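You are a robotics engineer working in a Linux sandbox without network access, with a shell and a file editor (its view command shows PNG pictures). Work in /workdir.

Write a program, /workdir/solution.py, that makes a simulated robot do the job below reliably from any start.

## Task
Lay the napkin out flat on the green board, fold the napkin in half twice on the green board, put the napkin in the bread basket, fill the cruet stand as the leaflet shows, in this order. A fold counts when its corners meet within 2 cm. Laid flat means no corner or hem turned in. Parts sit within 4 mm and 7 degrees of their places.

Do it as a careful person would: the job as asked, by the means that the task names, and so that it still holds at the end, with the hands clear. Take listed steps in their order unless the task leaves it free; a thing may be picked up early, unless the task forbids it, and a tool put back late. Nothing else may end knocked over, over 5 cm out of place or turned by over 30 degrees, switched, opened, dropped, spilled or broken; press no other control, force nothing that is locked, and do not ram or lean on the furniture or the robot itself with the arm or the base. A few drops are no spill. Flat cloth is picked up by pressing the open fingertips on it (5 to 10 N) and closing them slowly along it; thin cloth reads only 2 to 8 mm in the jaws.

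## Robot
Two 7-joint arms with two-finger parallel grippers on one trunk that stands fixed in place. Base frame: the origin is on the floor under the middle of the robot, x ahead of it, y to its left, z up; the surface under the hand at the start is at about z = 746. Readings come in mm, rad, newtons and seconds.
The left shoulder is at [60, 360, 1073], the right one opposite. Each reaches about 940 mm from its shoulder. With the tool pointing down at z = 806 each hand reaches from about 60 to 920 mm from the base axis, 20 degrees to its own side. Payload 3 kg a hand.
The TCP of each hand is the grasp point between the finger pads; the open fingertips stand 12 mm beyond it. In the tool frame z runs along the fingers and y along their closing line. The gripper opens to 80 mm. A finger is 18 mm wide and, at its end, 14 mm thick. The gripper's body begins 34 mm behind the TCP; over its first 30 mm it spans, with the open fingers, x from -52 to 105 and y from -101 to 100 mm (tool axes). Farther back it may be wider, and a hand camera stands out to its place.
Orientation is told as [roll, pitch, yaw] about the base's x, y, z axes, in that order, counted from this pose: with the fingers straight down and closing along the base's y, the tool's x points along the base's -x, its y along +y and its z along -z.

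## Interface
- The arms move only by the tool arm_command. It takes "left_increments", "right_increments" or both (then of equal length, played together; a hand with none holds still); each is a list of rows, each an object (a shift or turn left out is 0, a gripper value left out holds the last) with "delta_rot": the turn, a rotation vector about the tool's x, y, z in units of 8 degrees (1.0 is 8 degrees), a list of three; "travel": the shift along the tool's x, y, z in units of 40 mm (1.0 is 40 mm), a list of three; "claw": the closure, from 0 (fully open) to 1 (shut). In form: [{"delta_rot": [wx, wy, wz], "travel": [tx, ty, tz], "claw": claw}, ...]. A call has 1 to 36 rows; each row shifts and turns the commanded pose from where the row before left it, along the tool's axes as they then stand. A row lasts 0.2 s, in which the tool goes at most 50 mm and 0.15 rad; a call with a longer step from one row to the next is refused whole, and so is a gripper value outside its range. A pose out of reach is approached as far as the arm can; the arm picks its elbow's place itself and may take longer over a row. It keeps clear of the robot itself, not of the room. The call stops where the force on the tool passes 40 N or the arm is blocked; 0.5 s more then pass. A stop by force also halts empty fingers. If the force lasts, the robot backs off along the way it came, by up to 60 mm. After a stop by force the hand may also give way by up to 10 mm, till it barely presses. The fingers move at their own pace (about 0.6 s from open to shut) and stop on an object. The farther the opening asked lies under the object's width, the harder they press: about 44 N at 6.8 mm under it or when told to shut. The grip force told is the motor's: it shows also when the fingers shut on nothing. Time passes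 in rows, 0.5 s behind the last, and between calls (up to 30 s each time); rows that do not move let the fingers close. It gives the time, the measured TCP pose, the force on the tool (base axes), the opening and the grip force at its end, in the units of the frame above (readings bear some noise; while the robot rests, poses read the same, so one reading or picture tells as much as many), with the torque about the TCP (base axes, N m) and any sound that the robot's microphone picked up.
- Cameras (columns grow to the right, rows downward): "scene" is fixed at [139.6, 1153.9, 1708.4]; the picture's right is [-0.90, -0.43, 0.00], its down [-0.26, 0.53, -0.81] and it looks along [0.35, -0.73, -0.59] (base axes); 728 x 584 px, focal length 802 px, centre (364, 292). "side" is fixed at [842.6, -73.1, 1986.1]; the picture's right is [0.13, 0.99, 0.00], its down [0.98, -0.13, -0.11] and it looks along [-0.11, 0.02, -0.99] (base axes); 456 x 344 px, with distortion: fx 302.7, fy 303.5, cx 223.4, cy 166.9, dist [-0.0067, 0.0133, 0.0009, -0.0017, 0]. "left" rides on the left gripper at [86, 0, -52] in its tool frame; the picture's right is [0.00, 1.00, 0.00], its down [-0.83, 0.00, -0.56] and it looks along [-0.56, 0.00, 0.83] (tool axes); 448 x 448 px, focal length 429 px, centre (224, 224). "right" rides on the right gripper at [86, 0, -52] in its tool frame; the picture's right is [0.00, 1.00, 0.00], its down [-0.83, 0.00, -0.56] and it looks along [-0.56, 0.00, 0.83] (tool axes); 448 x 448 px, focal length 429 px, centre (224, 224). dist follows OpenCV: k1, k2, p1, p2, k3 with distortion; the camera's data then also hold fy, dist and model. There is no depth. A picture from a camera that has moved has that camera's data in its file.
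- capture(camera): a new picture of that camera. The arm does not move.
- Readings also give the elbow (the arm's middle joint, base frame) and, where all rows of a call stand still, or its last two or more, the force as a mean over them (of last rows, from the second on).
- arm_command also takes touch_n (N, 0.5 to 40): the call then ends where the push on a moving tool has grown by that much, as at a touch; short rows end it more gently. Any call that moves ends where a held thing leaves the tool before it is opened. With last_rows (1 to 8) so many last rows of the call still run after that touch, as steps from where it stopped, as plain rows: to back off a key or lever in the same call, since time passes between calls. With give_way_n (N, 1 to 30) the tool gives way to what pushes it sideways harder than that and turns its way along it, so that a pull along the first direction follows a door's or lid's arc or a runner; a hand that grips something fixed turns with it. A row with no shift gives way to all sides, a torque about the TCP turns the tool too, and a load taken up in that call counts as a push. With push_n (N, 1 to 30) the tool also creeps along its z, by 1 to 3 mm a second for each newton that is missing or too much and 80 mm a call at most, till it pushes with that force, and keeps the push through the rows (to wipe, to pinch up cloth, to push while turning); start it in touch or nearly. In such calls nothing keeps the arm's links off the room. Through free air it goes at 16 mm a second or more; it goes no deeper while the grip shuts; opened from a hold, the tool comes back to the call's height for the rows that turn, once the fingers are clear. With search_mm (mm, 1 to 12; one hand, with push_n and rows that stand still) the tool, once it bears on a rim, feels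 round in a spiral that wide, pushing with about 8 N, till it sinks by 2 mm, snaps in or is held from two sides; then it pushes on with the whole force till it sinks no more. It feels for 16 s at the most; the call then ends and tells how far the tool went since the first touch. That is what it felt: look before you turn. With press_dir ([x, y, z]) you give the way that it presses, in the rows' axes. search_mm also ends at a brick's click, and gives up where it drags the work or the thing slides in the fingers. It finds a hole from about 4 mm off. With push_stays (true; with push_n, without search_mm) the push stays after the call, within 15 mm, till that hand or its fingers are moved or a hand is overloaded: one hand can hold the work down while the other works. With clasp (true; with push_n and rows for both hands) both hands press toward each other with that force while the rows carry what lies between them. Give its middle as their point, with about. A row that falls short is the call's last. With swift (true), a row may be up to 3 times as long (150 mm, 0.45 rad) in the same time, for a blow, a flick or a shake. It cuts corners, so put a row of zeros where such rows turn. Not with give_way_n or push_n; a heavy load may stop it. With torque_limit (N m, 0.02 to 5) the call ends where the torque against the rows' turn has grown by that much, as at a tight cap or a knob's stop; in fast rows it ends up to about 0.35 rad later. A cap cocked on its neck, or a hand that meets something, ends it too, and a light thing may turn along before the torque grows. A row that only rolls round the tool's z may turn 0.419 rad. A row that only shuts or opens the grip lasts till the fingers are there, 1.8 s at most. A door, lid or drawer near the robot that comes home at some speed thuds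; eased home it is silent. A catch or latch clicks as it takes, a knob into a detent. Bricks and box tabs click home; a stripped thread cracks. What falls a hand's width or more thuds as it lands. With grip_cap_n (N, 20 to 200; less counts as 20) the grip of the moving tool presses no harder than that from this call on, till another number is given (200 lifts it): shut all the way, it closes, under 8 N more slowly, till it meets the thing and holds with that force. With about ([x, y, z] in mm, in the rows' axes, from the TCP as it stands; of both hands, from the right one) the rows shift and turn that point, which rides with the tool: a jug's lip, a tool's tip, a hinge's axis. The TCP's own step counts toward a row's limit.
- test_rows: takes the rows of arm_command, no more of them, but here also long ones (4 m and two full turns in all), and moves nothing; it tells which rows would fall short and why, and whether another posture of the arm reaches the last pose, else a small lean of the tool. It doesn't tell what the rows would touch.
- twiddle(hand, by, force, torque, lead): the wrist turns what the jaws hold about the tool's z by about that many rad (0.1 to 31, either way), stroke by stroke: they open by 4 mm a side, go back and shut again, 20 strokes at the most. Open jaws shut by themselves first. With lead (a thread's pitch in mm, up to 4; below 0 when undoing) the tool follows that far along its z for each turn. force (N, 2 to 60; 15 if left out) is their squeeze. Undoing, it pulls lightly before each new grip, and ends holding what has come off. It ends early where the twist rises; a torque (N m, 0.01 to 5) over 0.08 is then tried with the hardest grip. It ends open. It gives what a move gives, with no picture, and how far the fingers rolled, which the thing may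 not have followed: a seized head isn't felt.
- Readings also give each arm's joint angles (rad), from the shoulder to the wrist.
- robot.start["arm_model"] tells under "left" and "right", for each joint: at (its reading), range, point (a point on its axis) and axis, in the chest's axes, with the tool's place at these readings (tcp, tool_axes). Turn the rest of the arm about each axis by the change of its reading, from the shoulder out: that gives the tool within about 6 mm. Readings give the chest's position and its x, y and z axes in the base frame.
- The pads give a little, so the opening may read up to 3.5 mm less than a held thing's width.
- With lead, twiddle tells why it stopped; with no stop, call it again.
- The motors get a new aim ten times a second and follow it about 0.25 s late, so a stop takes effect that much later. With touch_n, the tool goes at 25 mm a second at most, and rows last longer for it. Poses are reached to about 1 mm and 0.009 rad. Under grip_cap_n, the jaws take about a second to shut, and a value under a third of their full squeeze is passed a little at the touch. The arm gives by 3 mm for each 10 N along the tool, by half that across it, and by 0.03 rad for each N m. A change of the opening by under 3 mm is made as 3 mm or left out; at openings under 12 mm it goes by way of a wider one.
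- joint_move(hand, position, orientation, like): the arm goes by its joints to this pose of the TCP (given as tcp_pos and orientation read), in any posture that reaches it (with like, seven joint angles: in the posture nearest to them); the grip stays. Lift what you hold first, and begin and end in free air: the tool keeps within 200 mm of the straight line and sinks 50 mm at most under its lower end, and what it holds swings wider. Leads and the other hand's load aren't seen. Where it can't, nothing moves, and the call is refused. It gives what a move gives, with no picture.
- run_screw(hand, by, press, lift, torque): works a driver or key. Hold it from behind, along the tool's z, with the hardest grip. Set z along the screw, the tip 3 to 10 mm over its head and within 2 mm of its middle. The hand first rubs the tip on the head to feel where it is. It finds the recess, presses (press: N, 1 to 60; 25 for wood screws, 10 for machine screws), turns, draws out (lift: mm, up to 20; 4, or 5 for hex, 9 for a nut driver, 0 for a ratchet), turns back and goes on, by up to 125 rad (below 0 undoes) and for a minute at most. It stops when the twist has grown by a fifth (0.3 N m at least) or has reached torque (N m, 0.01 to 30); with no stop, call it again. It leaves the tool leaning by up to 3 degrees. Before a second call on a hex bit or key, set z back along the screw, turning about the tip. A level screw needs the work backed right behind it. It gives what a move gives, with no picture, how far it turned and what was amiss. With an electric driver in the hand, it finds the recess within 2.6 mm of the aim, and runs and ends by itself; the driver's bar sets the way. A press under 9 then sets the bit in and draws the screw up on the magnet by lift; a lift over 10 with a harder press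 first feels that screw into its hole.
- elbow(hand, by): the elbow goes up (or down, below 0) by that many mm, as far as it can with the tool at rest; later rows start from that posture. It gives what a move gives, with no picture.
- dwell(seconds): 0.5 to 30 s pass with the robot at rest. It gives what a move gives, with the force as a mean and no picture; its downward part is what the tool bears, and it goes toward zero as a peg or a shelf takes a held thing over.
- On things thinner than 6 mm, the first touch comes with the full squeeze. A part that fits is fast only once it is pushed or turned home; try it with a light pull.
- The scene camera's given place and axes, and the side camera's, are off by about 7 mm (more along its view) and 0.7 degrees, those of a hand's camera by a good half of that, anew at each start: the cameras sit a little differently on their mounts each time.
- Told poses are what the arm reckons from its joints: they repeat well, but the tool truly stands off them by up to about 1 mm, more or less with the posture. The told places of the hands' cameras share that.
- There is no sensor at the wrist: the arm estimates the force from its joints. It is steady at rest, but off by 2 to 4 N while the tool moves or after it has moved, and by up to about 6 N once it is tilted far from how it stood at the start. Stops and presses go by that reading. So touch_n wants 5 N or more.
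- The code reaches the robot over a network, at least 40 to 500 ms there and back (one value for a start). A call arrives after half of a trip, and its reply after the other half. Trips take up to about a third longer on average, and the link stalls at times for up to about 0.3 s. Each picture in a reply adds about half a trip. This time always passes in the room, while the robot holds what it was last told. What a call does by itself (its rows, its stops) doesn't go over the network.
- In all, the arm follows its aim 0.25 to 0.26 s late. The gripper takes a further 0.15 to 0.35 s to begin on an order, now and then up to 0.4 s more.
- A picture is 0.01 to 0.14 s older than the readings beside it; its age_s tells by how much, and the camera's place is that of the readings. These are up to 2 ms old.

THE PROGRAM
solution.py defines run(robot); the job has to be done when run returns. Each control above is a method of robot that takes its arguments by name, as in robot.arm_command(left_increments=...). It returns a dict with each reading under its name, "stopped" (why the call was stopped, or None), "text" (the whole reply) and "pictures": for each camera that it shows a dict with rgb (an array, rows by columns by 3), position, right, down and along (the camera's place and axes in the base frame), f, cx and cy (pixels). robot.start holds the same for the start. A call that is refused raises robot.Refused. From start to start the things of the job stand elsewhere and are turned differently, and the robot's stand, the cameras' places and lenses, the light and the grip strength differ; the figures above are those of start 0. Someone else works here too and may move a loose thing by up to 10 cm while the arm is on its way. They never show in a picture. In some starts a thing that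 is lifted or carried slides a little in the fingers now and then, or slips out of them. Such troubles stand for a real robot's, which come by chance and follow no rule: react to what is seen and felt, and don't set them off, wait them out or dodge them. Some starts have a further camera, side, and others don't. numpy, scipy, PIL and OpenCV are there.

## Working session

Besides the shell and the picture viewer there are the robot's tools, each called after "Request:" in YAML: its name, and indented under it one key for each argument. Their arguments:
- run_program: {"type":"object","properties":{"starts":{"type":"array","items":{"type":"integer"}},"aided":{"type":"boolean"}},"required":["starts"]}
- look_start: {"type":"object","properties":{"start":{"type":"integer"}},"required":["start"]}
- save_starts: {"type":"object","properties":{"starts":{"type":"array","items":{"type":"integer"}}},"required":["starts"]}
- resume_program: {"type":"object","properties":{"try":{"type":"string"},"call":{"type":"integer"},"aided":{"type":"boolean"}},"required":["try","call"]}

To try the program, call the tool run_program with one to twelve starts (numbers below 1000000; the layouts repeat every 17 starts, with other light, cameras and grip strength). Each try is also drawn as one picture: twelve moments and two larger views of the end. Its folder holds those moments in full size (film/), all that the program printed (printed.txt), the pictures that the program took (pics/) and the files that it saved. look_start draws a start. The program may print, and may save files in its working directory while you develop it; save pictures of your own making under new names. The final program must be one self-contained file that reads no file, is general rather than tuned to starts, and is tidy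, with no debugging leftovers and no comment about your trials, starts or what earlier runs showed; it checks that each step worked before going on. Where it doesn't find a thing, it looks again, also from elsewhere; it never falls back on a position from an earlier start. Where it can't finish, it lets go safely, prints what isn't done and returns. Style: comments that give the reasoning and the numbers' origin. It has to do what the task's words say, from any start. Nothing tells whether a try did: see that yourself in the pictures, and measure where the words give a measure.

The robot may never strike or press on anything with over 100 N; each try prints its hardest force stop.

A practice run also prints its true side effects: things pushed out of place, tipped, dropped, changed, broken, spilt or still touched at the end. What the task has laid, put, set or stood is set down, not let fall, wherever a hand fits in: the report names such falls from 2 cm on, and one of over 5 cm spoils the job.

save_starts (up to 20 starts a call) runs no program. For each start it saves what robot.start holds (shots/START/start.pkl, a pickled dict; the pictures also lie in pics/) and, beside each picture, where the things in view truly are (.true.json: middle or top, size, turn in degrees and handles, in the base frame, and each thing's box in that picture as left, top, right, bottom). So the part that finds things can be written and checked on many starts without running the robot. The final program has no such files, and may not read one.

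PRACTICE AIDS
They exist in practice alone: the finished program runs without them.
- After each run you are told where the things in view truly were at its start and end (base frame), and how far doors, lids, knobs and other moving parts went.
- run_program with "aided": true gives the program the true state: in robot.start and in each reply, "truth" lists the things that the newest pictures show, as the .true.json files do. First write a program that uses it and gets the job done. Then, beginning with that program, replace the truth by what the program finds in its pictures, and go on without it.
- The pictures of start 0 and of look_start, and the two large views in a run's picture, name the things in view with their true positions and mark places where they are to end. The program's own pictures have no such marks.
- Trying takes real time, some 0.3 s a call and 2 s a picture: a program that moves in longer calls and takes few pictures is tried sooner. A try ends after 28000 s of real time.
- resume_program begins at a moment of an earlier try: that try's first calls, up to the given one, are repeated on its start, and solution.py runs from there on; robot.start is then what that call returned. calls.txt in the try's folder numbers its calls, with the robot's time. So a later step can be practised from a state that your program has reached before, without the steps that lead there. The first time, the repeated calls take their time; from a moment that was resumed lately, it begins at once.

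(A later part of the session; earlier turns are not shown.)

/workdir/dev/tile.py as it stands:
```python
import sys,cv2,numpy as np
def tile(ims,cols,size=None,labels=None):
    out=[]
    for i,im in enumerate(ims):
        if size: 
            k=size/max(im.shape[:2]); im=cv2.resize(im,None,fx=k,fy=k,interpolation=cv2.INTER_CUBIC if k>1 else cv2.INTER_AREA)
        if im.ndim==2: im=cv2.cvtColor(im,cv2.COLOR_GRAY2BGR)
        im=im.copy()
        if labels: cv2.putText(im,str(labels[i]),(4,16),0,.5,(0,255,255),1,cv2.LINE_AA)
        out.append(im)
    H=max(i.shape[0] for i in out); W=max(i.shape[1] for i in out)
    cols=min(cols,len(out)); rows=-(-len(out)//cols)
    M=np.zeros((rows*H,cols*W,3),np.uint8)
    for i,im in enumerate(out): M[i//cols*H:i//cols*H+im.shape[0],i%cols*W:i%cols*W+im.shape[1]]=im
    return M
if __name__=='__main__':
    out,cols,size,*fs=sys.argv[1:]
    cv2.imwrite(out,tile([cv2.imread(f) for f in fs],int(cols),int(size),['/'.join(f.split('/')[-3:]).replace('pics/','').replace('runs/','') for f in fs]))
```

```bash
cd /workdir; ls runs/102_start85; cut -c1-220 runs/102_start85/debug.txt | tail -80; cat runs/102_start85/printed.txt | tail -20
```

```text
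cal.pkl
calls.txt
debug.txt
film
film.png
pics
printed.txt
solution.py
MOUNTS {left:[-2.42 0.11 4.9 -0.11 -0.07 -0.37] right:[2.01 1.40 -7.9 -0.29 0.21 0.35]} [645 41] 0.12
basket [861 -350] 1.12 [123 123]
edge -245 [0.50 -0.10 -0.30] stopped in row 9 (right hand): the force on the tool changed by as much as was asked; the commanded pose now lies on the row's line, as far along as the tool got
lying? salt shaker 0.00
lying? pepper shaker 0.00
survey 1.31 [738 482] 248 {chil:[731 284] oil :[475 279] vine:[606 373] toot:[612 479] salt:[548 302] pepp:[603 553]} {}
shaker 0.47
shaker 1.98
hover chilli oil bottle 0.81 [0.09 0.25]
grip None 16.2 [0.19 -0.45 0.40 0.32 -0.28 0.16]
carry None 16.2 [772 469 967 -20.2 -0.21 -0.23]
stand 1.58 [-0.58 0.19]
down 0.30 [0.59 -0.42 0.30 -0.23 -0.10 -0.27] [0.10 0.80 1.80]
  in chilli oil bottle 0.95 [-1.16 -1.00]
hover oil cruet 0.86 [0.15 0.04]
grip None 20.4 [0.25 0.36 0.00 -0.29 -0.11 0.12]
carry None 20.4 [788 522 990 -110 0.07 -0.15]
stand 1.56 [1.22 1.10]
down 0.10 [-0.68 0.14 0.10 0.11 0.18 -0.19] [-0.40 -0.60 1.60]
  in oil cruet 1.18 [0.50 0.86]
hover vinegar cruet 0.87 [0.19 0.50]
grip None 20.6 [1.20 -0.28 -0.50 -0.12 0.36 0.21]
carry None 20.6 [746 420 991 -98 0.11 -0.01]
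stand 1.60 [0.72 0.34]
down -0.40 [0.01 0.06 -0.40 0.08 0.10 -0.13] [-0.40 0.00 0.00]
  in vinegar cruet 1.34 [-0.00 0.43]
hover toothpick holder 0.12 [14.3 8.8]
lying? toothpick holder 0.27
lying? salt shaker 0.00
lying? pepper shaker 0.00
survey 1.44 [738 482] 248 {toot:[612 479] salt:[603 553] pepp:[547 302]} {}
hover toothpick holder 0.11 [9.8 26.6]
lying? salt shaker 0.00
lying? pepper shaker 0.00
survey 1.42 [738 482] 248 {toot:[612 478] salt:[603 553] pepp:[547 302]} {}
hover toothpick holder 0.12 [17.4 11.3]
lying? salt shaker 0.00
lying? pepper shaker 0.16
survey 1.43 [738 482] 248 {toot:[612 479] salt:[603 553] pepp:[547 302]} {}
hover toothpick holder 0.11 [9.8 26.5]
lying? salt shaker 0.00
lying? pepper shaker 0.05
survey 1.45 [738 482] 248 {toot:[612 479] salt:[606 553] pepp:[547 302]} {}
hover toothpick holder 0.11 [17.6 10.9]
lying? toothpick holder 0.27
lying? salt shaker 0.00
lying? pepper shaker 0.19
survey 1.41 [738 482] 248 {toot:[612 479] salt:[603 553] pepp:[547 302]} {}
hover toothpick holder 0.12 [11.5 24.1]
lying? toothpick holder 0.28
lying? salt shaker 0.00
lying? pepper shaker 0.30
survey 1.40 [738 482] 248 {toot:[612 479] salt:[603 553] pepp:[547 302]} {}
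hover toothpick holder 0.14 [17.7 10.5]
lying? toothpick holder 0.27
lying? salt shaker 0.00
lying? pepper shaker 0.04
survey 1.44 [738 482] 248 {toot:[612 479] salt:[603 553] pepp:[548 302]} {}
hover toothpick holder 0.11 [14.0 8.8]
lying? salt shaker 0.00
lying? pepper shaker 0.00
survey 1.42 [738 482] 248 {toot:[612 479] salt:[603 553] pepp:[547 302]} {}
hover toothpick holder 0.13 [14.5 9.0]
lying? toothpick holder 0.29
lying? salt shaker 0.00
lying? pepper shaker 0.00
survey 1.44 [738 482] 248 {toot:[612 479] salt:[603 553] pepp:[548 302]} {}
hover toothpick holder 0.11 [12.0 24.1]
lying? toothpick holder 0.29
lying? salt shaker 0.00
lying? pepper shaker 0.00
survey 1.46 [738 482] 248 {toot:[612 478] salt:[603 553] pepp:[548 302]} {}
GIVEUP GiveUp('the toothpick holder is not in the cruet stand: it was lost or did not go in')
```

```bash
cd /workdir; cat src/a_motion.py src/b_camera.py src/c_body.py
```

```text
import contextlib
import copy
import functools
import itertools
import math

import cv2
import numpy as np
from scipy import ndimage, optimize, signal
from scipy.spatial.transform import Rotation

HANDS = ("left", "right")
OUTWARD = {"left": 1, "right": -1}


class GiveUp(Exception):
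    """A step cannot be finished."""


def other_hand(hand):
    return HANDS[hand == "left"]


def unit(v):
    v = np.asarray(v, float)
    return v / max(np.linalg.norm(v), 1e-9)


def heading(degrees):
    return np.array([math.cos(math.radians(degrees)), math.sin(math.radians(degrees))])


def bearing(v):
    return math.degrees(math.atan2(v[1], v[0]))


def wrap(degrees, period=360.0):
    return (degrees + period / 2) % period - period / 2


def norm(v):
    return float(np.linalg.norm(v))


# ----------------------------------------------------------------------------- poses
# A pose is (x, y, z, yaw, lean_x, lean_y) in mm and degrees. The tool is turned by yaw
# about the vertical and then tipped so that its fingers point along the lean vector.
# Yaw is never wrapped, so a straight blend of two poses stays inside the wrist's range.

TOOL_DOWN = np.diag([-1.0, 1.0, -1.0])


def pose(xy, z, yaw=0.0, lean=(0.0, 0.0)):
    return np.array([xy[0], xy[1], z, yaw, lean[0], lean[1]], float)


def raised(p, dz):
    return p + [0, 0, dz, 0, 0, 0]


def blend(path, at):
    """Poses between the waypoints of a path; whole numbers are the waypoints themselves."""
    return np.column_stack([np.interp(at, np.arange(len(path)), column) for column in np.transpose(path)])


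def axes(p):
    """The tool's axes as columns, for one pose or for an array of poses."""
    p = np.asarray(p, float)
    zero = np.zeros_like(p[..., 0])
    tip = Rotation.from_rotvec(np.stack([p[..., 5], -p[..., 4], zero], -1), degrees=True)
    turn = Rotation.from_rotvec(np.stack([zero, zero, p[..., 3]], -1), degrees=True)
    return (tip * turn).as_matrix() @ TOOL_DOWN


def pose_from(position, tool_axes, near_yaw):
    z = tool_axes[:, 2]
    lean = unit(z[:2]) * math.degrees(math.atan2(norm(z[:2]), -z[2]))
    turn = axes(pose((0, 0), 0, 0, lean)).T @ tool_axes
    yaw = -math.degrees(math.atan2(turn[1, 0], turn[0, 0]))
    return pose(position, position[2], near_yaw + wrap(yaw - near_yaw), lean)


class Arms:
    """Turns waypoints into rows and keeps track of where the hands were sent."""

    def __init__(self, robot):
        self.robot = robot
        self.now = robot.start
        self.aim = {}
        for hand in HANDS:
            shoulder, *_, wrist = self.now[hand + "_joint angles"]
            self.aim[hand] = pose((0, 0), 0, math.degrees(wrist - shoulder) * (1 if hand == "left" else -1))
            self.aim[hand] = self.at(hand)

    def tool_axes(self, hand):
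        return Rotation.from_euler("xyz", self.now[hand + "_orientation"]).as_matrix() @ TOOL_DOWN

    def at(self, hand):
        return pose_from(self.now[hand + "_tcp_pos"], self.tool_axes(hand), self.aim[hand][3])

    def width(self, hand):
        return self.now[hand + "_grip_width"]

    def force(self, hand):
        return np.array(self.now[hand + "_ft_force"], float)

    def send(self, rows, **options):
        self.now = self.robot.arm_command(**{h + "_increments": r for h, r in rows.items()}, **options)
        return self.now["stopped"]

    def resync(self, hand):
        """After a stop the commanded pose is unknown: the arm gives 0.3 mm per N along the tool."""
        self.aim[hand] = raised(self.at(hand), -0.3 * max(self.force(hand)[2], 0.0))

    def move(self, paths, step=45.0, opening=None, **options):
        """Play one waypoint or a list of them for each hand, in step. Returns why it stopped, or None.

        The opening is one value, or a list with one for the start and one for each waypoint."""
        paths = {h: np.vstack([self.aim[h], p]) for h, p in paths.items()}
        legs = np.array([np.diff(p, axis=0) for p in paths.values()])
        turn = np.abs(legs[..., 3]) + np.linalg.norm(legs[..., 4:], axis=-1)
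        # A row may turn 8.6 degrees; slow moves turn more slowly too.
        cost = np.maximum(np.linalg.norm(legs[..., :3], axis=-1) / step, turn / min(8.0, 2 + step / 5)).max(0)
        if np.all(np.abs(legs[..., [0, 1, 2, 4, 5]]) < 1e-6) and step >= 45:
            cost = turn.max(0) / 22
        stations = np.r_[0, np.cumsum(np.maximum(cost, 1e-6))]
        times = np.linspace(0, stations[-1], math.ceil(stations[-1] - 1e-9) + 1)
        # The jaws follow their orders about 0.3 s later than the arm does, so they get them a row and a half sooner.
        claws = [{}] * len(times) if opening is None else [
            {"claw": 1 - w / 80} for w in np.interp(times + 1.5, stations, np.broadcast_to(opening, len(stations)))]
        tracks, rows = {}, {}
        for hand, path in paths.items():
            track = blend(path, np.interp(times, stations, np.arange(len(path))))
            frames = axes(track)
            back = frames[:-1].transpose(0, 2, 1)
            shifts = np.einsum("nij,nj->ni", back, np.diff(track[:, :3], axis=0)) / 40
            turns = Rotation.from_matrix(back @ frames[1:]).as_rotvec(degrees=True) / 8
            tracks[hand] = track
            rows[hand] = [{"travel": s.tolist(), "delta_rot": t.tolist(), **c} for s, t, c in zip(shifts, turns, claws[1:])]
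        for first in range(0, len(times) - 1, 36):
            stopped = self.send({h: r[first:first + 36] for h, r in rows.items()}, **options)
            for hand, track in tracks.items():
                self.aim[hand] = track[min(first + 36, len(times) - 1)]
                miss = self.at(hand) - self.aim[hand]
                if norm(miss[:3]) > 12 or norm(miss[3:]) > 4:
                    stopped = stopped or f"the {hand} hand fell short by {norm(miss[:3]):.0f} mm"
            for hand in tracks:
                miss = self.at(hand) - self.aim[hand]
                if stopped or "push_n" in options:
                    self.resync(hand)
                elif norm(self.force(hand)) < 4.5 and (norm(miss[:3]) > 1.6 or norm(miss[3:]) > 0.8):
                    self.aim[hand] = self.at(hand)
            if stopped:
                return stopped
        return None

    def grip(self, hands, openings, **options):
        """Drive the jaws through a list of openings (mm) with the tools at rest."""
        stopped = self.send({h: [{"claw": 1 - w / 80} for w in openings] for h in hands}, **options)
        if stopped or "push_n" in options:
            for hand in hands:
                self.resync(hand)
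        return stopped

    def wait(self, seconds):
        self.now = self.robot.dwell(seconds=seconds)


# ----------------------------------------------------------------------------- cameras

CAMERA_AT = np.array([86.0, 0.0, -52.0])    # on the hand, in tool axes
CAMERA_TILT = 34.3                          # degrees between its view and the fingers


def camera_pose(target, distance, yaw, slant=0.0):
    """The pose that sees a point from that far, from straight above or slanted forward by some degrees."""
    p = pose((0, 0), 0, yaw, heading(yaw) * (slant - CAMERA_TILT))
    along = np.r_[heading(yaw) * math.sin(math.radians(slant)), -math.cos(math.radians(slant))]
    p[:3] = np.asarray(target, float) - along * distance - axes(p) @ CAMERA_AT
    return p


def on_level(xy, z):
    xy = np.asarray(xy, float)
    return np.concatenate([xy, np.broadcast_to(z, xy.shape[:-1])[..., None]], -1)


def sample(image, pixels):
    """Bilinear values of an image at an array of (column, row) places."""
    where = [pixels[..., 1], pixels[..., 0]]
    if image.ndim == 2:
        return ndimage.map_coordinates(image.astype(np.float32), where, order=1, mode="nearest")
    return np.stack([sample(image[..., k], pixels) for k in range(image.shape[2])], -1)


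def redness(rgb):
    """About -0.2 on the board, 0.1 on the table and on white checks, 0.55 on red checks."""
    rgb = np.asarray(rgb, np.float32)
    return (rgb[..., 0] - rgb[..., 1]) / (rgb[..., 0] + rgb[..., 1] + 8)


def pinkness(rgb):
    """Free of shading and nearly of colour cast: -0.6 on the board, 0 on the table, 0.2 on pink and 0.9 on red checks."""
    return np.log(np.maximum(rgb, 0, dtype=np.float32) + 12) @ np.array([1, -2, 1], np.float32)


def is_green(rgb):
    """The board's green; the oil is a yellow green with as much red in it as green."""
    rgb = np.asarray(rgb, np.float32)
    return (redness(rgb) < -0.09) & (rgb[..., 2] > 0.4 * rgb[..., 1]) & (rgb[..., 2] < 0.97 * rgb[..., 1])


def disc(radius):
    size = 2 * round(radius) + 1
    return cv2.getStructuringElement(cv2.MORPH_ELLIPSE, (size, size))


def opened(mask, radius):
    return cv2.morphologyEx(mask.astype(np.uint8), cv2.MORPH_OPEN, disc(radius)) > 0


def closed(mask, radius):
    return cv2.morphologyEx(mask.astype(np.uint8), cv2.MORPH_CLOSE, disc(radius)) > 0


def grown(mask, radius):
    return cv2.dilate(mask.astype(np.uint8), disc(radius)) > 0


def largest(mask):
    labels, count = ndimage.label(mask)
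    return labels == 1 + np.argmax(np.bincount(labels.ravel())[1:]) if count else mask


class View:
    """A picture with its pinhole camera. `seen` leaves out what the hand's own fingers cover."""

    def __init__(self, picture, mount=np.zeros(6), opening=None):
        self.rgb = np.asarray(picture["rgb"])
        self.focal = picture["f"]
        self.centre = np.array([picture["cx"], picture["cy"]]) - 0.5
        self.told_position = np.array(picture["position"], float)
        self.told_frame = np.column_stack([picture[k] for k in ("right", "down", "along")])
        self.correct(mount)
        self.seen = np.ones(self.rgb.shape[:2], bool)
        if opening is not None:
            # The fingertips are about 100 mm from the lens and show below row 335 of 448.
            rows, columns = np.indices(self.seen.shape)
            aside = np.abs(columns - self.centre[0]) / self.focal * 100 - opening / 2
            self.seen = (rows < 0.72 * len(rows)) | (aside < -12) | (aside > 30)

    def correct(self, mount):
        """Apply the mount's error: a shift (mm) and a turn (degrees), both in the camera's own axes."""
        self.position = self.told_position + self.told_frame @ mount[:3]
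        self.frame = self.told_frame @ Rotation.from_rotvec(mount[3:], degrees=True).as_matrix()

    def project(self, points):
        local = (np.asarray(points, float) - self.position) @ self.frame
        return local[..., :2] / np.maximum(local[..., 2:], 1e-3) * self.focal + self.centre

    def rays(self, pixels):
        flat = (np.asarray(pixels, float) - self.centre) / self.focal
        return np.concatenate([flat, np.ones_like(flat[..., :1])], -1) @ self.frame.T

    def locate(self, pixels, z):
        """Where the pixels' rays meet a level."""
        rays = self.rays(pixels)
        return (self.position + rays * ((z - self.position[2]) / np.minimum(rays[..., 2:], -1e-3)))[..., :2]

    def shows(self, points):
        pixels = np.round(self.project(points)).astype(int)
        inner = np.clip(pixels, 1, np.array(self.seen.shape[::-1]) - 2)
        return (inner == pixels).all(-1) & self.seen[inner[..., 1], inner[..., 0]]

    def hide(self, points):
        """Leave out what a solid with these corner points covers."""
        points = np.asarray(points, float)
        depth = (points - self.position) @ self.frame[:, 2] - 30
        ahead, behind = points[depth > 0], points[depth <= 0]
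        if not len(ahead):
            return
        # What reaches behind the lens is cut off just before it.
        part = (depth[depth > 0, None] / (depth[depth > 0, None] - depth[depth <= 0]))[..., None]
        points = np.vstack([ahead, (ahead[:, None] + part * (behind - ahead[:, None])).reshape(-1, 3)])
        cover = np.zeros(self.seen.shape, np.uint8)
        cv2.fillConvexPoly(cover, cv2.convexHull(self.project(points).round().astype(np.int32)), 1)
        self.seen = self.seen & ~grown(cover, 2)

    def colours(self, points):
        return sample(self.rgb, self.project(points))


class Plan:
    """One level of a view, redrawn from straight above: columns along x, rows along y, `scale` pixels a mm."""

    def __init__(self, view, centre, half, z, scale=1.0):
        self.view, self.origin, self.scale = view, np.subtract(centre, half), scale
        rows, columns = np.indices((round(2 * half * scale),) * 2)
        self.xy = self.origin + np.stack([columns, rows], -1) / scale
        points = on_level(self.xy, z)
        self.rgb = cv2.remap(view.rgb, view.project(points).astype(np.float32), None, cv2.INTER_CUBIC,
                             borderMode=cv2.BORDER_REPLICATE).astype(np.float32)
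        self.seen = view.shows(points)

    def at(self, image, xy):
        return sample(image, (np.asarray(xy, float) - self.origin) * self.scale)


# ----------------------------------------------------------------------------- reach and clearance

SHOULDER = {"left": np.array([60.0, 360.0, 1073.0]), "right": np.array([60.0, -360.0, 1073.0])}
ARM_SPAN = 719.0        # shoulder to wrist centre with the arm straight, from the arm model
ARM_FOLDED = 230.0      # the same with the elbow 5 degrees from its end
WRIST_BACK = 207.0      # the wrist centre lies this far behind the TCP ...
WRIST_ASIDE = 88.0      # ... and this far off the tool's axis, toward the shoulder
# Joint 7 turns from -209 to 119 degrees (mirrored on the right); 15 degrees are kept in hand.
YAW_RANGE = {"left": (-194.0, 104.0), "right": (-104.0, 194.0)}


def wrist_centres(hand, poses):
    z = axes(poses)[..., 2]
    on_axis = poses[..., :3] - WRIST_BACK * z
    home = SHOULDER[hand] - on_axis
    home -= z * (home * z).sum(-1, keepdims=True)
    return on_axis + WRIST_ASIDE * home / np.linalg.norm(home, axis=-1, keepdims=True)


def reach_left(hand, poses):
    """How many mm of reach are to spare at each pose; none at all where the wrist cannot turn that far."""
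    poses = np.asarray(poses, float)
    arm = wrist_centres(hand, poses) - SHOULDER[hand]
    turn = poses[..., 3] - np.degrees(np.arctan2(arm[..., 1], arm[..., 0]))
    low, high = YAW_RANGE[hand]
    far = np.linalg.norm(arm, axis=-1)
    spare = np.minimum(ARM_SPAN - far, far - ARM_FOLDED)
    return np.where((turn < low) | (turn > high), -1000.0, spare)


def box_points(x, y, z, pitch):
    """Points on the faces of a box given by its three ranges."""
    ticks = [np.linspace(a, b, max(2, math.ceil(abs(b - a) / pitch) + 1)) for a, b in (x, y, z)]
    grid = np.stack(np.meshgrid(*ticks, indexing="ij"), -1)
    inner = np.zeros(grid.shape[:3], bool)
    inner[1:-1, 1:-1, 1:-1] = True
    return grid[~inner]


def finger_points(opening):
    """The pads are 18 x 14 mm; toward the body the fingers bend outward by 12 mm."""
    half = opening / 2
    finger = np.vstack([box_points((-9, 9), (half, half + 14), (-6, 12), 6),
                        box_points((-10, 10), (half + 10, half + 20), (-15, -15), 6),
                        box_points((-11, 11), (half + 12, half + 26), (-34, -24), 8)])
    return np.vstack([finger, finger * [1, -1, 1]])


def body_points():
    """The gripper behind the fingers, as measured in pictures of one hand taken by the other."""
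    around = np.array([heading(a) for a in range(0, 360, 20)])
    parts = [box_points((-20, 20), (-102, 102), (-62, -34), 10),
             box_points((-27, 27), (-102, 102), (-122, -76), 16),
             box_points((-52, -25), (-16, 16), (-90, -54), 10),
             box_points((76, 110), (-16, 16), (-93, -58), 11)]
    parts += [box_points((x, x), (-8, 8), (-122 + 0.45 * x, -106 + 0.45 * x), 16) for x in range(30, 80, 10)]
    parts += [np.column_stack([around * radius, np.full(len(around), z)])
              for radius, z in ((46, -120), (90, -125), (90, -155), (46, -190), (60, -230), (60, -300))]
    return np.vstack(parts)


BODY = body_points()


def hand_points(poses, points):
    poses = np.asarray(poses, float)
    return poses[..., None, :3] + points @ np.swapaxes(axes(poses), -1, -2)


def arm_points(hand, p):
    """A coarse outline of hand, wrist and forearm, as centres and radii of balls."""
    tool = np.array([[0, y, z] for y in (-75, -25, 25, 75) for z in (-55, -95)] +
                    [[0, 0, -5], [93, 0, -75], [-35, 0, -72], [0, 0, -150], [0, 0, -210], [0, 0, -260]], float)
    radii = [33] * 8 + [30, 25, 25, 85, 55, 55] + [85, 70, 70]
    wrist = wrist_centres(hand, p)
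    elbow = (wrist + SHOULDER[hand]) / 2 + [0, 0, 180]
    forearm = [wrist + (elbow - wrist) * k for k in (0, 0.3, 0.6)]
    return np.vstack([hand_points(p, tool), forearm]), np.array(radii, float)


def gap_between_arms(left, right):
    (a, ra), (b, rb) = arm_points("left", left), arm_points("right", right)
    return float((np.linalg.norm(a[:, None] - b[None], axis=-1) - ra[:, None] - rb[None]).min())
```

```bash
cd /workdir; cat src/i_parts.py src/z_main.py
```

```text
# ----------------------------------------------------------------------------- seeing the cruet set

class Part:
    """A part of the cruet set. Sizes in mm, heights from its foot, all measured in side views."""

    def __init__(self, name, hole, ring, rims, profile, grip, hues=None):
        self.name = name
        self.hole = np.array(hole, float)   # its place in the stand, as the leaflet and the coloured rings show
        self.ring = ring                    # inner and outer radius of that ring
        self.rims = rims                    # (height, radius) of the circles that show as edges from above
        self.profile = np.array(profile)    # (height, radius) up its side; the first stretch is the coloured body
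        self.grip = grip                    # (height, radius) where the pads hold it
        self.hues = hues                    # degrees; none for the white and the black shaker
        self.height, self.radius = profile[-1][0], profile[0][1]

    def posts(self, xy, foot):
        return [Post(xy, max(low[1], high[1]), foot + high[0]) for low, high in zip(self.profile, self.profile[1:])]

    def hull(self, xy, foot):
        return np.array([np.r_[xy + heading(a) * radius, foot + z] for a in range(0, 360, 30)
                         for z, radius in [*self.profile, self.profile[:2].mean(0)]])


BOTTLE = ([(2, 21), (40, 21), (77, 21), (121, 10.3)],
          [(0, 21), (77, 21), (88, 15), (97, 10), (121, 10.3), (123, 3), (140, 3)], (117, 10.3))
SHAKER = ([(2, 16), (30, 16), (62, 16.5), (66, 10)], [(0, 16), (52, 16), (62, 16.5), (66, 12)], (61, 16.5))
PARTS = [
    Part("chilli oil bottle", (0, 36), (13.6, 17), [(2, 13), (35, 13), (68, 13), (97, 8.2)],
         [(0, 13), (66, 13), (83, 8), (98, 8.2)], (94, 8.2), (8, 24)),
    Part("oil cruet", (-55.5, 30), (21.6, 24.8), *BOTTLE, (52, 85)),
    Part("vinegar cruet", (55.5, 30), (21.6, 24.8), *BOTTLE, (-14, 7)),
    Part("toothpick holder", (0, -31.5), (16.6, 20), [(2, 16), (25, 16), (49, 16)],
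         [(0, 16), (49, 16), (50, 10), (62, 10)], (47, 16), (21, 38)),
    Part("salt shaker", (-53.5, -31.5), (16.6, 20), *SHAKER),
    Part("pepper shaker", (53.5, -31.5), (16.6, 20), *SHAKER),
]
SALT, PEPPER = PARTS[-2:]
PLATE_Z = TABLE_Z + 27      # the stand's upper plate
FLOOR_Z = TABLE_Z + 8       # and its lower one, on which the parts stand


def edge_field(plan):
    """Edges as complex numbers at twice their direction, scaled by the contrast round about."""
    light = np.log(np.maximum(plan.rgb, 0) + 20)
    across, down = (ndimage.gaussian_filter(light, (0.8, 0.8, 0), order=o) for o in ((0, 1, 0), (1, 0, 0)))
    contrast = ndimage.gaussian_filter((across ** 2 + down ** 2).sum(-1), 2.5) + 6e-4
    return ((across + 1j * down) ** 2).sum(-1) / contrast * plan.seen


def circle_response(plan, field, radius, waves=2):
    """How well a circle of that radius round each point runs along edges; with no waves, the field's mean on it."""
    reach = math.ceil(radius * plan.scale) + 2
    offset = np.arange(-reach, reach + 1) + 1j * np.arange(-reach, reach + 1)[:, None]
    band = np.exp(-(np.abs(offset) - radius * plan.scale) ** 2)
    return signal.fftconvolve(field, band * np.exp(-1j * waves * np.angle(offset)) / band.sum(), "same").real


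def coloured_like(part, plan):
    hue, saturation, value = np.moveaxis(cv2.cvtColor(np.clip(cv2.blur(plan.rgb, (3, 3)), 0, 255), cv2.COLOR_RGB2HSV), -1, 0)
    if part.hues:
        return (saturation > 0.45) & (value > 25) & (np.abs(wrap(hue - np.mean(part.hues))) < np.ptp(part.hues) / 2)
    return (saturation < 0.4) | (value < 40)


def side_brightness(part, xy, view):
    """The body's brightness as a share of the cap's: from the lit side about 1 for salt and 0.5 for pepper."""
    side = on_level(np.tile(xy + unit(view.position[:2] - xy) * part.radius, (8, 1)), TABLE_Z + np.linspace(8, 38, 8))
    cap = on_level([xy + heading(a) * 0.8 * part.radius for a in range(0, 360, 30)], TABLE_Z + part.height - 2)
    return float(np.median(view.colours(side).mean(-1)) / np.median(view.colours(cap).mean(-1)))


def part_evidence(part, views, centre, half, scale=1.0, foot=TABLE_Z, sunk=False):
    """Maps of how well the part's rims and its colour are seen for each place where it might stand."""
    edges = colour = weight = 0.0
    for view in views:
        circles = part.rims[-2:] if sunk else part.rims
        plans = [Plan(view, centre, half, foot + height, scale) for height, _ in circles]
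        seen = np.all([plan.seen for plan in plans], 0)
        rims = np.mean([circle_response(plan, edge_field(plan), r) for plan, (_, r) in zip(plans, circles)], 0)
        # The lower body shows past the cap, more of it the more aslant it is seen.
        size = 2 * round(0.7 * part.radius * scale) + 1
        body = np.mean([cv2.blur(coloured_like(part, plan).astype(np.float32), (size, size)) for plan in plans[:2]], 0)
        edges, colour, weight = edges + rims * seen, colour + body * seen, weight + seen
    return plans[0].xy, edges / np.maximum(weight, 1), colour / np.maximum(weight, 1), weight


def peak(xy, score):
    """The place of a map's highest value, between its pixels, and that value."""
    best = np.unravel_index(np.argmax(score), score.shape)
    near = (score > 0.9 * score[best]) & (np.linalg.norm(xy - xy[best], axis=-1) < 3)
    weights = np.where(near, score - 0.9 * score[best], 0) + 1e-12 * near
    return (np.tensordot(weights, xy, 2) / weights.sum() if near.any() else xy[best]), float(score[best])


def find_stand(views, centre, half, yaws, scale=1.0, least_seen=6.0):
    """Where the stand's rings lie best on edges, and how well (0.7 to 1.8). So many rings' worth must be in sight."""
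    edges, seen = ({part.ring: 0.0 for part in PARTS} for _ in range(2))
    for view in views:
        plan = Plan(view, centre, half, PLATE_Z, scale)
        field = edge_field(plan)
        for ring in edges:
            edges[ring] += np.mean([circle_response(plan, field, radius) for radius in ring], 0, np.float32)
            seen[ring] += circle_response(plan, plan.seen, np.mean(ring), 0).astype(np.float32)

    def fit(xy, yaw):
        found, shown = (sum(plan.at(maps[part.ring], xy + rotation(yaw) @ part.hole) for part in PARTS) for maps in (edges, seen))
        return found / np.maximum(shown, least_seen)

    grid = plan.xy[::round(2 * scale), ::round(2 * scale)].reshape(-1, 2)
    grid = grid[np.linalg.norm(grid - centre, axis=-1) < half - 90]
    scores = np.array([fit(grid, yaw) for yaw in yaws])
    turn, spot = np.unravel_index(np.argmax(scores), scores.shape)
    # A single given yaw is kept as it is.
    free = len(yaws) > 1
    best = optimize.minimize(lambda x: -fit(grid[None, spot] + x[:2], yaws[turn] + free * x[2])[0], np.zeros(3), method="Nelder-Mead",
                             options={"initial_simplex": np.eye(4, 3, -1), "xatol": 0.02})
    return Block(grid[spot] + best.x[:2], yaws[turn] + free * best.x[2], (88, 60), PLATE_Z), -best.fun


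def find_parts(wanted, views, centre, half, room_at):
    """Where the wanted parts stand; the two shakers are not told apart. `room_at` gives the free room round points."""
    spots = {}
    for part in sorted(wanted, key=lambda p: p.hues is None):
        xy, edges, colour, weight = part_evidence(part, views, centre, half)
        room = np.min([room_at(on_level(xy, TABLE_Z + 10))] +
                      [np.linalg.norm(xy - spot, axis=-1) - other.radius for other, spot in spots.items()], 0)
        # A part's own rims score 0.5 to 1.1 and chance edges under 0.45; a second view makes it surer.
        spot, score = peak(xy, edges * (0.3 + colour) * np.minimum(weight, 2.5) ** 0.5 *
                           (room > part.radius - 4) * (edges > 0.42) * (colour > 0.2))
        if score > 0.45:
            spots[part] = spot
    return spots


def find_leaflet(views, board):
    """The leaflet's foot is a long step from the table to bright paper. Unseen, it is taken to touch the board."""
    def step(leaflet):
        lines = on_level(leaflet.foot.world([[(u, v) for u in (-7, -3, 3, 7)] for v in range(-90, 91, 6)]), TABLE_Z)
        rises = [np.log(view.colours(lines[view.shows(lines).all(1)]).mean(-1) + 10) @ [-0.5, -0.5, 0.5, 0.5] for view in views]
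        return np.clip(np.concatenate(rises), 0, 0.6).sum() / max(len(np.concatenate(rises)), len(lines))

    best = max((Leaflet(board, gap, turn) for gap in range(-10, 90, 3) for turn in range(-12, 13, 2)), key=step)
    return best if step(best) > 0.2 else Leaflet(board)


def find_lying(part, views, centre, half, step, level=TABLE_Z, room_at=None):
    """Where a part may lie on its side: a block whose first axis runs from foot to cap, and how well it fits (about 1)."""
    plans = [Plan(view, centre, half, level + part.radius) for view in views]
    weight = np.maximum(sum(plan.seen for plan in plans), 1)
    field = ndimage.gaussian_filter(sum(edge_field(plan) for plan in plans) / weight, 0.7)
    colour = 0.0
    for plan in plans:
        light = cv2.blur(plan.rgb.max(-1), (3, 3))
        light /= np.maximum(cv2.medianBlur(light.clip(0, 255).astype(np.uint8), 121), 1)
        shade = light > 1.15 if part is SALT else light < 0.8 if part is PEPPER else True
        colour = colour + (coloured_like(part, plan) & shade & plan.seen) / weight
    # The template, as complex numbers: both sides, the foot, and on a shaker the two ends of its cap.
    side = (part.profile - [part.height / 2, 0]) @ [1, 1j]
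    lines = [side, side.conj()] + [[end, end.conjugate()] for end in side[[0] if part.hues else [0, 1, 3]]]
    lines = [np.array([(a + (b - a) * k, b - a) for a, b in zip(line, line[1:])
                       for k in np.arange(0.5, abs(b - a), step) / abs(b - a)]).T for line in lines]
    body = (np.linspace(side[0].real + 3, side[1].real - 3, 8) + np.linspace(-0.7j, 0.7j, 5)[:, None] * part.radius).ravel()
    likely = (cv2.blur(colour, (part.radius,) * 2) > 0.4) & (np.abs(plans[0].xy - centre).max(-1) < half - 78)
    if room_at:
        likely &= room_at(on_level(plans[0].xy, TABLE_Z + 10)) > 8
    places = np.argwhere(likely & (np.indices(likely.shape).sum(0) % step == 0))

    def under(image, z):
        return image[places[:, :1] + z.imag.round().astype(int), places[:, 1:] + z.real.round().astype(int)]

    best = None, 0.0
    for yaw in range(0, 360, 2 * step) if len(places) else ():
        turn = np.exp(1j * math.radians(yaw))
        edges = [-(under(field, z * turn) @ np.exp(-2j * np.angle(way * turn))).real / len(z) for z, way in lines]
        # The geometric mean asks for every line: two long edges side by side are not enough.
        score = np.exp(np.log(np.maximum(edges, 0.02)).mean(0)) * under(colour, body * turn).mean(1)
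        if score.max() > best[1]:
            best = Block(plans[0].xy[tuple(places[np.argmax(score)])], yaw, (part.height / 2, part.radius),
                         level + 2 * part.radius), score.max()
    return best


# ----------------------------------------------------------------------------- the job

def withdraw(worker):
    """Open the hands, which hold nothing aloft by now, and take them away from the work."""
    for hand in HANDS:
        with contextlib.suppress(worker.robot.Refused):
            worker.grip([hand], [max(worker.width(hand), 40)] * 3)
            worker.held.discard(hand)
            if worker.go({hand: REST[hand]}):
                worker.move({hand: reaching(hand, raised(worker.aim[hand], 100))}, 20)


def run(robot):
    worker = Worker(robot)
    open_steps = ["the napkin is not folded and in the bread basket", "the cruet stand is not filled"]
    try:
        worker.survey()
        worker.locate_basket()
        worker.feel_table_edge()
        Folder(worker).fold_and_serve()
        del open_steps[0]
        Cruets(worker).fill()
        del open_steps[0]
    except (GiveUp, robot.Refused) as reason:
        print(f"Not done: {'; '.join(open_steps)}. Reason: {reason}")
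    withdraw(worker)
```

```bash
cd /workdir; cat src/j_cruet.py
```

```text
# ----------------------------------------------------------------------------- filling the cruet stand

HOVER_Z = TABLE_Z + 180     # open fingertips clear the bottles' spouts by over 20 mm
JAW_ROOM = 9.0              # on each side of a part, coming down; half of it going up from the stand
# A hole leaves under 1 mm of play and the aim is good to 1.5 mm or so: places to try, nearest first.
HOLE_SEARCH = [np.zeros(2)] + [heading(a) * r for r, n in ((1.7, 60), (3.3, 30)) for a in range(0, 360, n)]


def best_grip(planner, poses, opening, obstacles):
    """Of some poses for the left hand, the cost and the one with most room that can also go straight up."""
    spare = np.minimum(reach_left("left", poses), reach_left("left", raised(poses, 60)))
    poses, spare = poses[spare > 8], spare[spare > 8]
    if len(poses):
        near = [o for o in obstacles if o.distance(poses[0, :3]) < 330]
        gap = np.min([planner.clearance(raised(poses, dz), opening, near) for dz in (0, 14, 32)], 0)
        cost = 160 / np.maximum(gap, 0.1) + 300 / spare + np.linalg.norm(poses[:, 4:], axis=1) / 4 + np.abs(poses[:, 3] + 45) / 60
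        if gap[np.argmin(cost)] > 2.5:
            return cost.min(), poses[np.argmin(cost)]
    return math.inf, None


def round_about(xy, z, lean):
    """The poses at a point that lean only about the closing line, so that the pads stay upright."""
    return np.array([pose(xy, z, yaw, heading(yaw) * lean) for yaw in range(-200, 130, 6)])


class Cruets:
    """Fills the stand with the left hand, bottles first, as the leaflet's steps go."""

    def __init__(self, worker):
        self.worker = worker
        self.stand = self.leaflet = None
        self.standing = {}      # the places of the parts that stand on the table
        self.lying = {}         # the blocks of those that have fallen over
        self.seated = []

    def solids(self, without=None):
        upright = [(part, xy, self.worker.surface(xy)) for part, xy in self.standing.items() if part is not without]
        upright += [(part, self.stand.world(part.hole), FLOOR_Z) for part in self.seated]
        handle = Post(self.stand.world((0, 4)), 7, TABLE_Z + 114)
        return ([self.stand, handle, self.leaflet] + [post for part, *place in upright for post in part.posts(*place)] +
                [block for part, block in self.lying.items() if part is not without])

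    def above_all(self):
        """The empty hand travels higher than any part, since parts may have been moved."""
        worker, board = self.worker, self.worker.board
        worker.obstacles = [Block(board.centre, board.yaw, (600, 900), TABLE_Z + 150), self.leaflet or Leaflet(board)]

    def room_at(self, points):
        """How far points are from where no loose part can be: the stand, the leaflet, before the table."""
        before = self.worker.board.local(points)[..., 0] + self.worker.board.half[0] + 45
        return np.min([self.stand.distance(points), self.leaflet.distance(points) + 10, before], 0)

    def survey(self):
        """Find stand, leaflet and parts from above; look from more places while something is missing."""
        worker, board = self.worker, self.worker.board
        self.above_all()
        wanted = [part for part in PARTS if part not in self.seated]
        centre, views, known = board.world((0, 310)), [], self.standing
        for places in ([(-90, 290, -175, 0), (130, 300, -175, 0), (130, 490, -175, 0), (-90, 490, -175, 0)],
                       [(-120, 90, -175, 0), (90, 70, -175, 0), (40, 200, -60, 20), (60, 560, -110, 15), (0, 400, 0, 25)]):
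            for *local, yaw, slant in places:
                with contextlib.suppress(GiveUp):
                    views.append(worker.look("left", on_level(board.world(local), TABLE_Z), 480, yaw, slant))
            self.leaflet, score = find_leaflet(views, board), 0
            if self.seated:
                _, score = find_stand([self.stand_view(copy.copy(v)) for v in views], self.stand.centre, 95, [self.stand.yaw], 1, 1.5)
            if score < 0.7:
                self.stand, score = find_stand(views, centre, 440, range(0, 360, 3))
            self.lying = {part: block for part in wanted if (block := self.search_lying(part, views, centre, 1))}
            self.standing = find_parts([part for part in wanted if part not in self.lying], views, centre, 400,
                                       lambda p: np.min([self.room_at(p)] + [b.distance(p) for b in self.lying.values()], 0))
            debug("survey", score, self.stand.centre, self.stand.yaw, {p.name[:4]: s for p, s in self.standing.items()},
                  {p.name[:4]: (s.centre, s.yaw) for p, s in self.lying.items()})
            if score > 0.7 and len(self.standing) + len(self.lying) == len(wanted):
                break
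        if score < 0.55:
            raise GiveUp("the cruet stand is not to be seen")
        shakers = [self.standing.pop(part) for part in (SALT, PEPPER) if part in self.standing]
        for xy in shakers:
            self.standing.setdefault(self.which_shaker(xy, known), xy)
        for part in set(wanted) - set(self.standing) - set(self.lying):
            if block := self.search_lying(part, views, centre, 4):
                self.lying[part] = block

    def search_lying(self, part, views, centre, tries):
        """Go over the likeliest places where the part may lie on its side, and make sure from close above."""
        empty = []
        for _ in range(tries):
            guess, score = find_lying(part, views, centre, 460, 3,
                                      room_at=lambda p: np.min([self.room_at(p)] + [e.distance(p) for e in empty], 0))
            if score < 0.2:
                break
            with contextlib.suppress(GiveUp):
                view = self.worker.look("left", on_level(guess.centre, TABLE_Z + 20), 320, -170)
                block, score = find_lying(part, [view], guess.centre, 100, 1, self.worker.surface(guess.centre))
                debug("lying?", part.name, score)
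                if score > 0.65:
                    return block
            empty.append(Post(guess.centre, 30, TABLE_Z + 100))
        return None

    def which_shaker(self, xy, known):
        """In its own shadow salt looks nearly as dark as pepper, so a shaker is seen from two sides."""
        for part in (SALT, PEPPER):
            if part in known and norm(known[part] - xy) < 10:
                return part
        light = max(side_brightness(SALT, xy, self.worker.look("left", on_level(xy, TABLE_Z + 30), 330, yaw, 25)) for yaw in (-70, 10))
        debug("shaker", light)
        return SALT if light > 0.75 else PEPPER

    def stand_view(self, view):
        """The view without what the seated parts, the stand's handle and a held part cover."""
        for part in self.seated:
            view.hide(part.hull(self.stand.world(part.hole), FLOOR_Z))
        view.hide([np.r_[self.stand.world((0, 4)) + heading(a) * radius, z] for a in range(0, 360, 45)
                   for z, radius in ((PLATE_Z, 3), (TABLE_Z + 113, 7))])
        if len(self.worker.load):
            view.hide(hand_points(self.worker.at("left"), self.worker.load))
        return view

    def stands_in_hole(self, part):
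        """Seen aslant, a cap lies well beside its ring in the picture, so an empty hole is not taken for it."""
        self.above_all()
        hole = self.stand.world(part.hole)
        for yaw in (self.worker.aim["left"][3], -120, 0):
            view = self.worker.look("left", on_level(hole, FLOOR_Z + part.height), 260, yaw, 24)
            xy, edges, _, _ = part_evidence(part, [view], hole, 30, 2, FLOOR_Z, sunk=True)
            spot, score = peak(xy, edges * (np.linalg.norm(xy - hole, axis=-1) < 5))
            debug("  in", part.name, score, spot - hole)
            if score > 0.42:
                return True
        return False

    def plan(self, part):
        """The poses that take the part and that seat it: the same lean for both keeps it upright."""
        solids, xy, (height, radius) = self.solids(part), self.standing[part], part.grip
        options = [(best_grip(self.worker, round_about(xy, self.worker.surface(xy) + height, lean), 2 * (radius + JAW_ROOM), solids),
                    best_grip(self.worker, round_about(self.stand.world(part.hole), FLOOR_Z + height, lean), 2 * radius + JAW_ROOM, solids))
                   for lean in range(-48, 49, 6)]
        (_, take), (_, seat) = min(options, key=lambda pair: pair[0][0] + pair[1][0])
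        if take is None or seat is None:
            raise GiveUp(f"the hand has no room round the {part.name}")
        return take, seat

    def close_on(self, p, radius, fast_to):
        """Come down from the hover with open jaws, feeling for the last stretch, and grip."""
        worker, opening = self.worker, 2 * (radius + JAW_ROOM)
        stopped = (worker.move({"left": [raised(p, HOVER_Z - p[2]), raised(p, fast_to)]}, 20, opening) or
                   worker.move({"left": p}, 4, touch_n=12))
        if not stopped:
            worker.grip(["left"], np.r_[np.linspace(opening, 2 * radius, 4), 0, 0], grip_cap_n=200)
        debug("grip", stopped, worker.width("left"), worker.at("left") - p)
        return not stopped and self.holds(radius)

    def holds(self, radius):
        return -6 < self.worker.width("left") - 2 * radius < 3

    def take(self, part, p):
        """Look once more from just above, then grip the part. False if it is no longer there."""
        worker = self.worker
        self.above_all()
        if worker.go({"left": raised(p, HOVER_Z - p[2])}, 2 * (part.grip[1] + JAW_ROOM)):
            return False
        xy, edges, colour, _ = part_evidence(part, [worker.picture("left")], p[:2], 30, 2, p[2] - part.grip[0])
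        spot, score = peak(xy, edges * (colour > 0.2))
        debug("hover", part.name, score, spot - p[:2])
        if score < 0.42 or norm(spot - p[:2]) > 10:
            return False
        p[:2] = spot
        return self.close_on(p, part.grip[1], part.height - part.grip[0] + 16)

    def carry(self, goal, radius, rise):
        """Lift what is held and bring it to a pose; False if it is lost on the way."""
        worker = self.worker
        stopped = worker.move({"left": raised(worker.aim["left"], rise)}, 15)
        stopped = stopped or not self.holds(radius) or worker.go({"left": goal}, step=30)
        debug("carry", stopped, worker.width("left"), worker.at("left"))
        return not stopped and self.holds(radius)

    def lower(self, p, start):
        """Down until the held part touches; slowly, since a stop comes 0.25 s late. Returns the height left."""
        worker = self.worker
        over = np.r_[p[:2], worker.aim["left"][2], p[3:]]
        if not worker.move({"left": [over, raised(p, start)]}, 15):
            worker.move({"left": raised(p, -8)}, 2, touch_n=6)
        return worker.at("left")[2] - p[2]

    def seat(self, part, p):
        """Carry the held part over its hole and let it down. False if it was lost or did not go in."""
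        worker = self.worker
        # From 125 mm up the camera sees the hole beyond the part's foot.
        if not self.carry(raised(p, 125), part.grip[1], 45):
            return False
        stand, score = find_stand([self.stand_view(worker.picture("left"))], self.stand.centre, 100, [self.stand.yaw], 2, 1.5)
        debug("stand", score, stand.centre - self.stand.centre)
        if score < 0.5 or norm(stand.centre - self.stand.centre) > 6:
            return False
        start = 42
        for offset in HOLE_SEARCH:
            p[:2] = stand.world(part.hole) + offset
            # The upper plate is 19 mm over the floor. A foot that rubs in the hole goes on if the hand yields.
            first = self.lower(p, start)
            if first > 3:
                worker.grip(["left"], [0] * 10, push_n=8, give_way_n=2, press_dir=(-axes(p)[2]).tolist())
            height = worker.at("left")[2] - p[2]
            debug("down", first, worker.at("left") - p, worker.force("left"))
            if height < 10 or not self.holds(part.grip[1]):
                return self.holds(part.grip[1])
            start = height + 7
            worker.move({"left": raised(worker.aim["left"], start + p[2] - worker.aim["left"][2])}, 10)
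        return False

    def let_go(self, radius):
        worker = self.worker
        worker.grip(["left"], [2 * radius + JAW_ROOM] * 4)
        worker.load = np.zeros((0, 3))
        worker.move({"left": raised(worker.aim["left"], max(HOVER_Z - worker.aim["left"][2], 0))}, 20)

    def move_in(self, part):
        """One try with a standing part. If it does not go in, it is set down again where it stood."""
        worker, radius = self.worker, part.grip[1]
        take, seat = self.plan(part)
        done = False
        if self.take(part, take):
            worker.obstacles = self.solids(part)
            worker.load = (part.hull(take[:2], take[2] - part.grip[0]) - take[:3]) @ axes(take)
            done = self.seat(part, seat)
            if not done and self.holds(radius) and self.carry(raised(take, 50), radius, 30):
                self.lower(take, 25)
        self.let_go(radius)
        return done

    def stand_up(self, part):
        """Set a fallen part on its foot on the free board; if the hand has no room for that, first lay it there.

        Held by the cap with the tool leaning 52 degrees toward the cap's end, a quarter turn stands it up."""
        worker, block, solids = self.worker, self.lying[part], self.solids(part)
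        places = [worker.board.world((u, v)) for u in (-60, 40, -140) for v in (40, -60, 110)]
        xy = max(places, key=lambda place: min(min(o.distance(on_level(place, BOARD_Z + 10)) for o in solids), 130))
        z, (height, radius) = max(block.top - part.radius, block.top - 2 * part.radius + 16.5), part.grip
        yaws = wrap(block.yaw) + np.array([-360, 0])
        poses = np.array([pose(block.world((height - 4 - part.height / 2, 0)), z, yaw, heading(yaw) * -52) for yaw in yaws])
        _, take = best_grip(worker, poses, 2 * (radius + JAW_ROOM), solids)
        _, put = best_grip(worker, round_about(xy, BOARD_Z + height - 4, 38), 2 * radius + JAW_ROOM, solids)
        upright = take is not None and put is not None
        if not upright:
            radius, middle = part.radius, block.world((-0.12 * part.height, 0))
            poses = np.array([pose(middle, z, yaw, heading(yaw) * lean) for yaw in np.r_[yaws, yaws + 180] for lean in range(-30, 31, 10)])
            _, take = best_grip(worker, poses, 2 * (radius + JAW_ROOM), solids)
            if take is None:
                raise GiveUp(f"the hand has no room round the fallen {part.name}")
            turn = wrap(take[3] - 100 - block.yaw + 45) - 45 - take[3]
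            put = pose(xy, z + BOARD_Z - worker.surface(middle), take[3] + turn, rotation(turn) @ take[4:])
        debug("stand up", part.name, upright, take, put)
        self.above_all()
        if not worker.go({"left": raised(take, HOVER_Z - take[2])}, 2 * (radius + JAW_ROOM)) and self.close_on(take, radius, 45):
            worker.obstacles = solids
            worker.load = (on_level(np.vstack([block.corners(), block.centre]), block.top - 2 * part.radius) - take[:3]) @ axes(take)
            if self.carry(raised(put, 30), radius, 40):
                debug("put", self.lower(put, 18))
                if upright:
                    del self.lying[part]
                    self.standing[part] = xy
            elif self.holds(radius) and self.carry(raised(take, 40), radius, 5):
                self.lower(take, 20)
        self.let_go(radius)

    def put_in(self, part):
        """One try at a part, from wherever it is. True once it is seen in its hole."""
        if part in self.lying:
            self.stand_up(part)
        return part not in self.lying and (part not in self.standing or self.move_in(part)) and self.stands_in_hole(part)

    def fill(self):
        self.worker.go({"right": REST["right"]})
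        self.survey()
        for part in PARTS:
            reason = "it was lost or did not go in"
            for _ in range(10):
                try:
                    if self.put_in(part):
                        break
                except GiveUp as hindrance:
                    reason = hindrance
                    debug("hindrance", hindrance)
                self.survey()
            else:
                raise GiveUp(f"the {part.name} is not in the cruet stand: {reason}")
            self.standing.pop(part, None)
            self.seated.append(part)
```

```bash
cd /workdir; cat dev/base.py; ls runs/102_start85/pics | head -60 | tr '\n' ' '; grep -n capture runs/102_start85/calls.txt | head -50 | cut -c1-120
```

```text
import glob,json,os,sys,pickle
import numpy as np,cv2
sys.path.insert(0,'/workdir/dev')
from tile import tile
exec(''.join(open(f).read() for f in sorted(glob.glob('/workdir/src/[a-y]_*.py'))))
def loadpic(f):
    d=json.load(open(f[:-4]+'.json')); d['rgb']=cv2.imread(f)[...,::-1].copy(); return d
def loadview(f): return View(loadpic(f))
def save(name,im): cv2.imwrite('/workdir/view/'+name+'.png',im[...,::-1] if im.ndim==3 else im)
import re
def picfile(d,call):
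    caps=[int(l.split()[0]) for l in open(d+'/calls.txt') if l.split()[-1]=='capture']
    return [f for f in sorted(glob.glob(d+'/pics/*.png'),key=lambda f:int(os.path.basename(f).split('_')[0])) if not os.path.basename(f).startswith('000')][caps.index(call)]
000_left.json 000_left.png 000_right.json 000_right.png 000_scene.json 000_scene.png 000_side.json 000_side.png 004_right.json 004_right.png 006_right.json 006_right.png 008_right.json 008_right.png 011_right.json 011_right.png 013_right.json 013_right.png 016_right.json 016_right.png 018_right.json 018_right.png 025_left.json 025_left.png 027_left.json 027_left.png 030_left.json 030_left.png 032_left.json 032_left.png 035_left.json 035_left.png 041_right.json 041_right.png 053_left.json 053_left.png 055_left.json 055_left.png 058_left.json 058_left.png 060_left.json 060_left.png 063_left.json 063_left.png 065_left.json 065_left.png 068_left.json 068_left.png 070_left.json 070_left.png 072_left.json 072_left.png 075_left.json 075_left.png 078_left.json 078_left.png 087_left.json 087_left.png 094_left.json 094_left.png 3:3 9.2 s capture
5:5 10.7 s capture
7:7 12.2 s capture
9:9 16.4 s capture
11:11 20.4 s capture
13:13 22.8 s capture
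15:15 27.7 s capture
19:19 40.9 s capture
21:21 44.9 s capture
23:23 48.8 s capture
25:25 51.5 s capture
27:27 56.3 s capture
31:31 70.4 s capture
40:40 93.6 s capture
42:42 95.7 s capture
44:44 97.8 s capture
46:46 100.1 s capture
48:48 119.8 s capture
50:50 123.2 s capture
52:52 148.3 s capture
54:54 151.8 s capture
56:56 155.2 s capture
58:58 158.7 s capture
61:61 166.9 s capture
68:68 178.0 s capture
74:74 191.1 s capture
76:76 196.8 s capture
82:82 210.3 s capture
88:88 223.0 s capture
90:90 229.9 s capture
96:96 240.4 s capture
102:102 253.0 s capture
104:104 262.1 s capture
109:109 273.6 s capture
111:111 275.7 s capture
113:113 277.8 s capture
115:115 279.8 s capture
117:117 284.0 s capture
119:119 289.0 s capture
121:121 292.2 s capture
124:124 314.8 s capture
129:129 326.4 s capture
131:131 328.5 s capture
133:133 330.5 s capture
136:136 334.0 s capture
138:138 340.5 s capture
140:140 343.4 s capture
143:143 364.7 s capture
148:148 376.2 s capture
150:150 378.5 s capture
```

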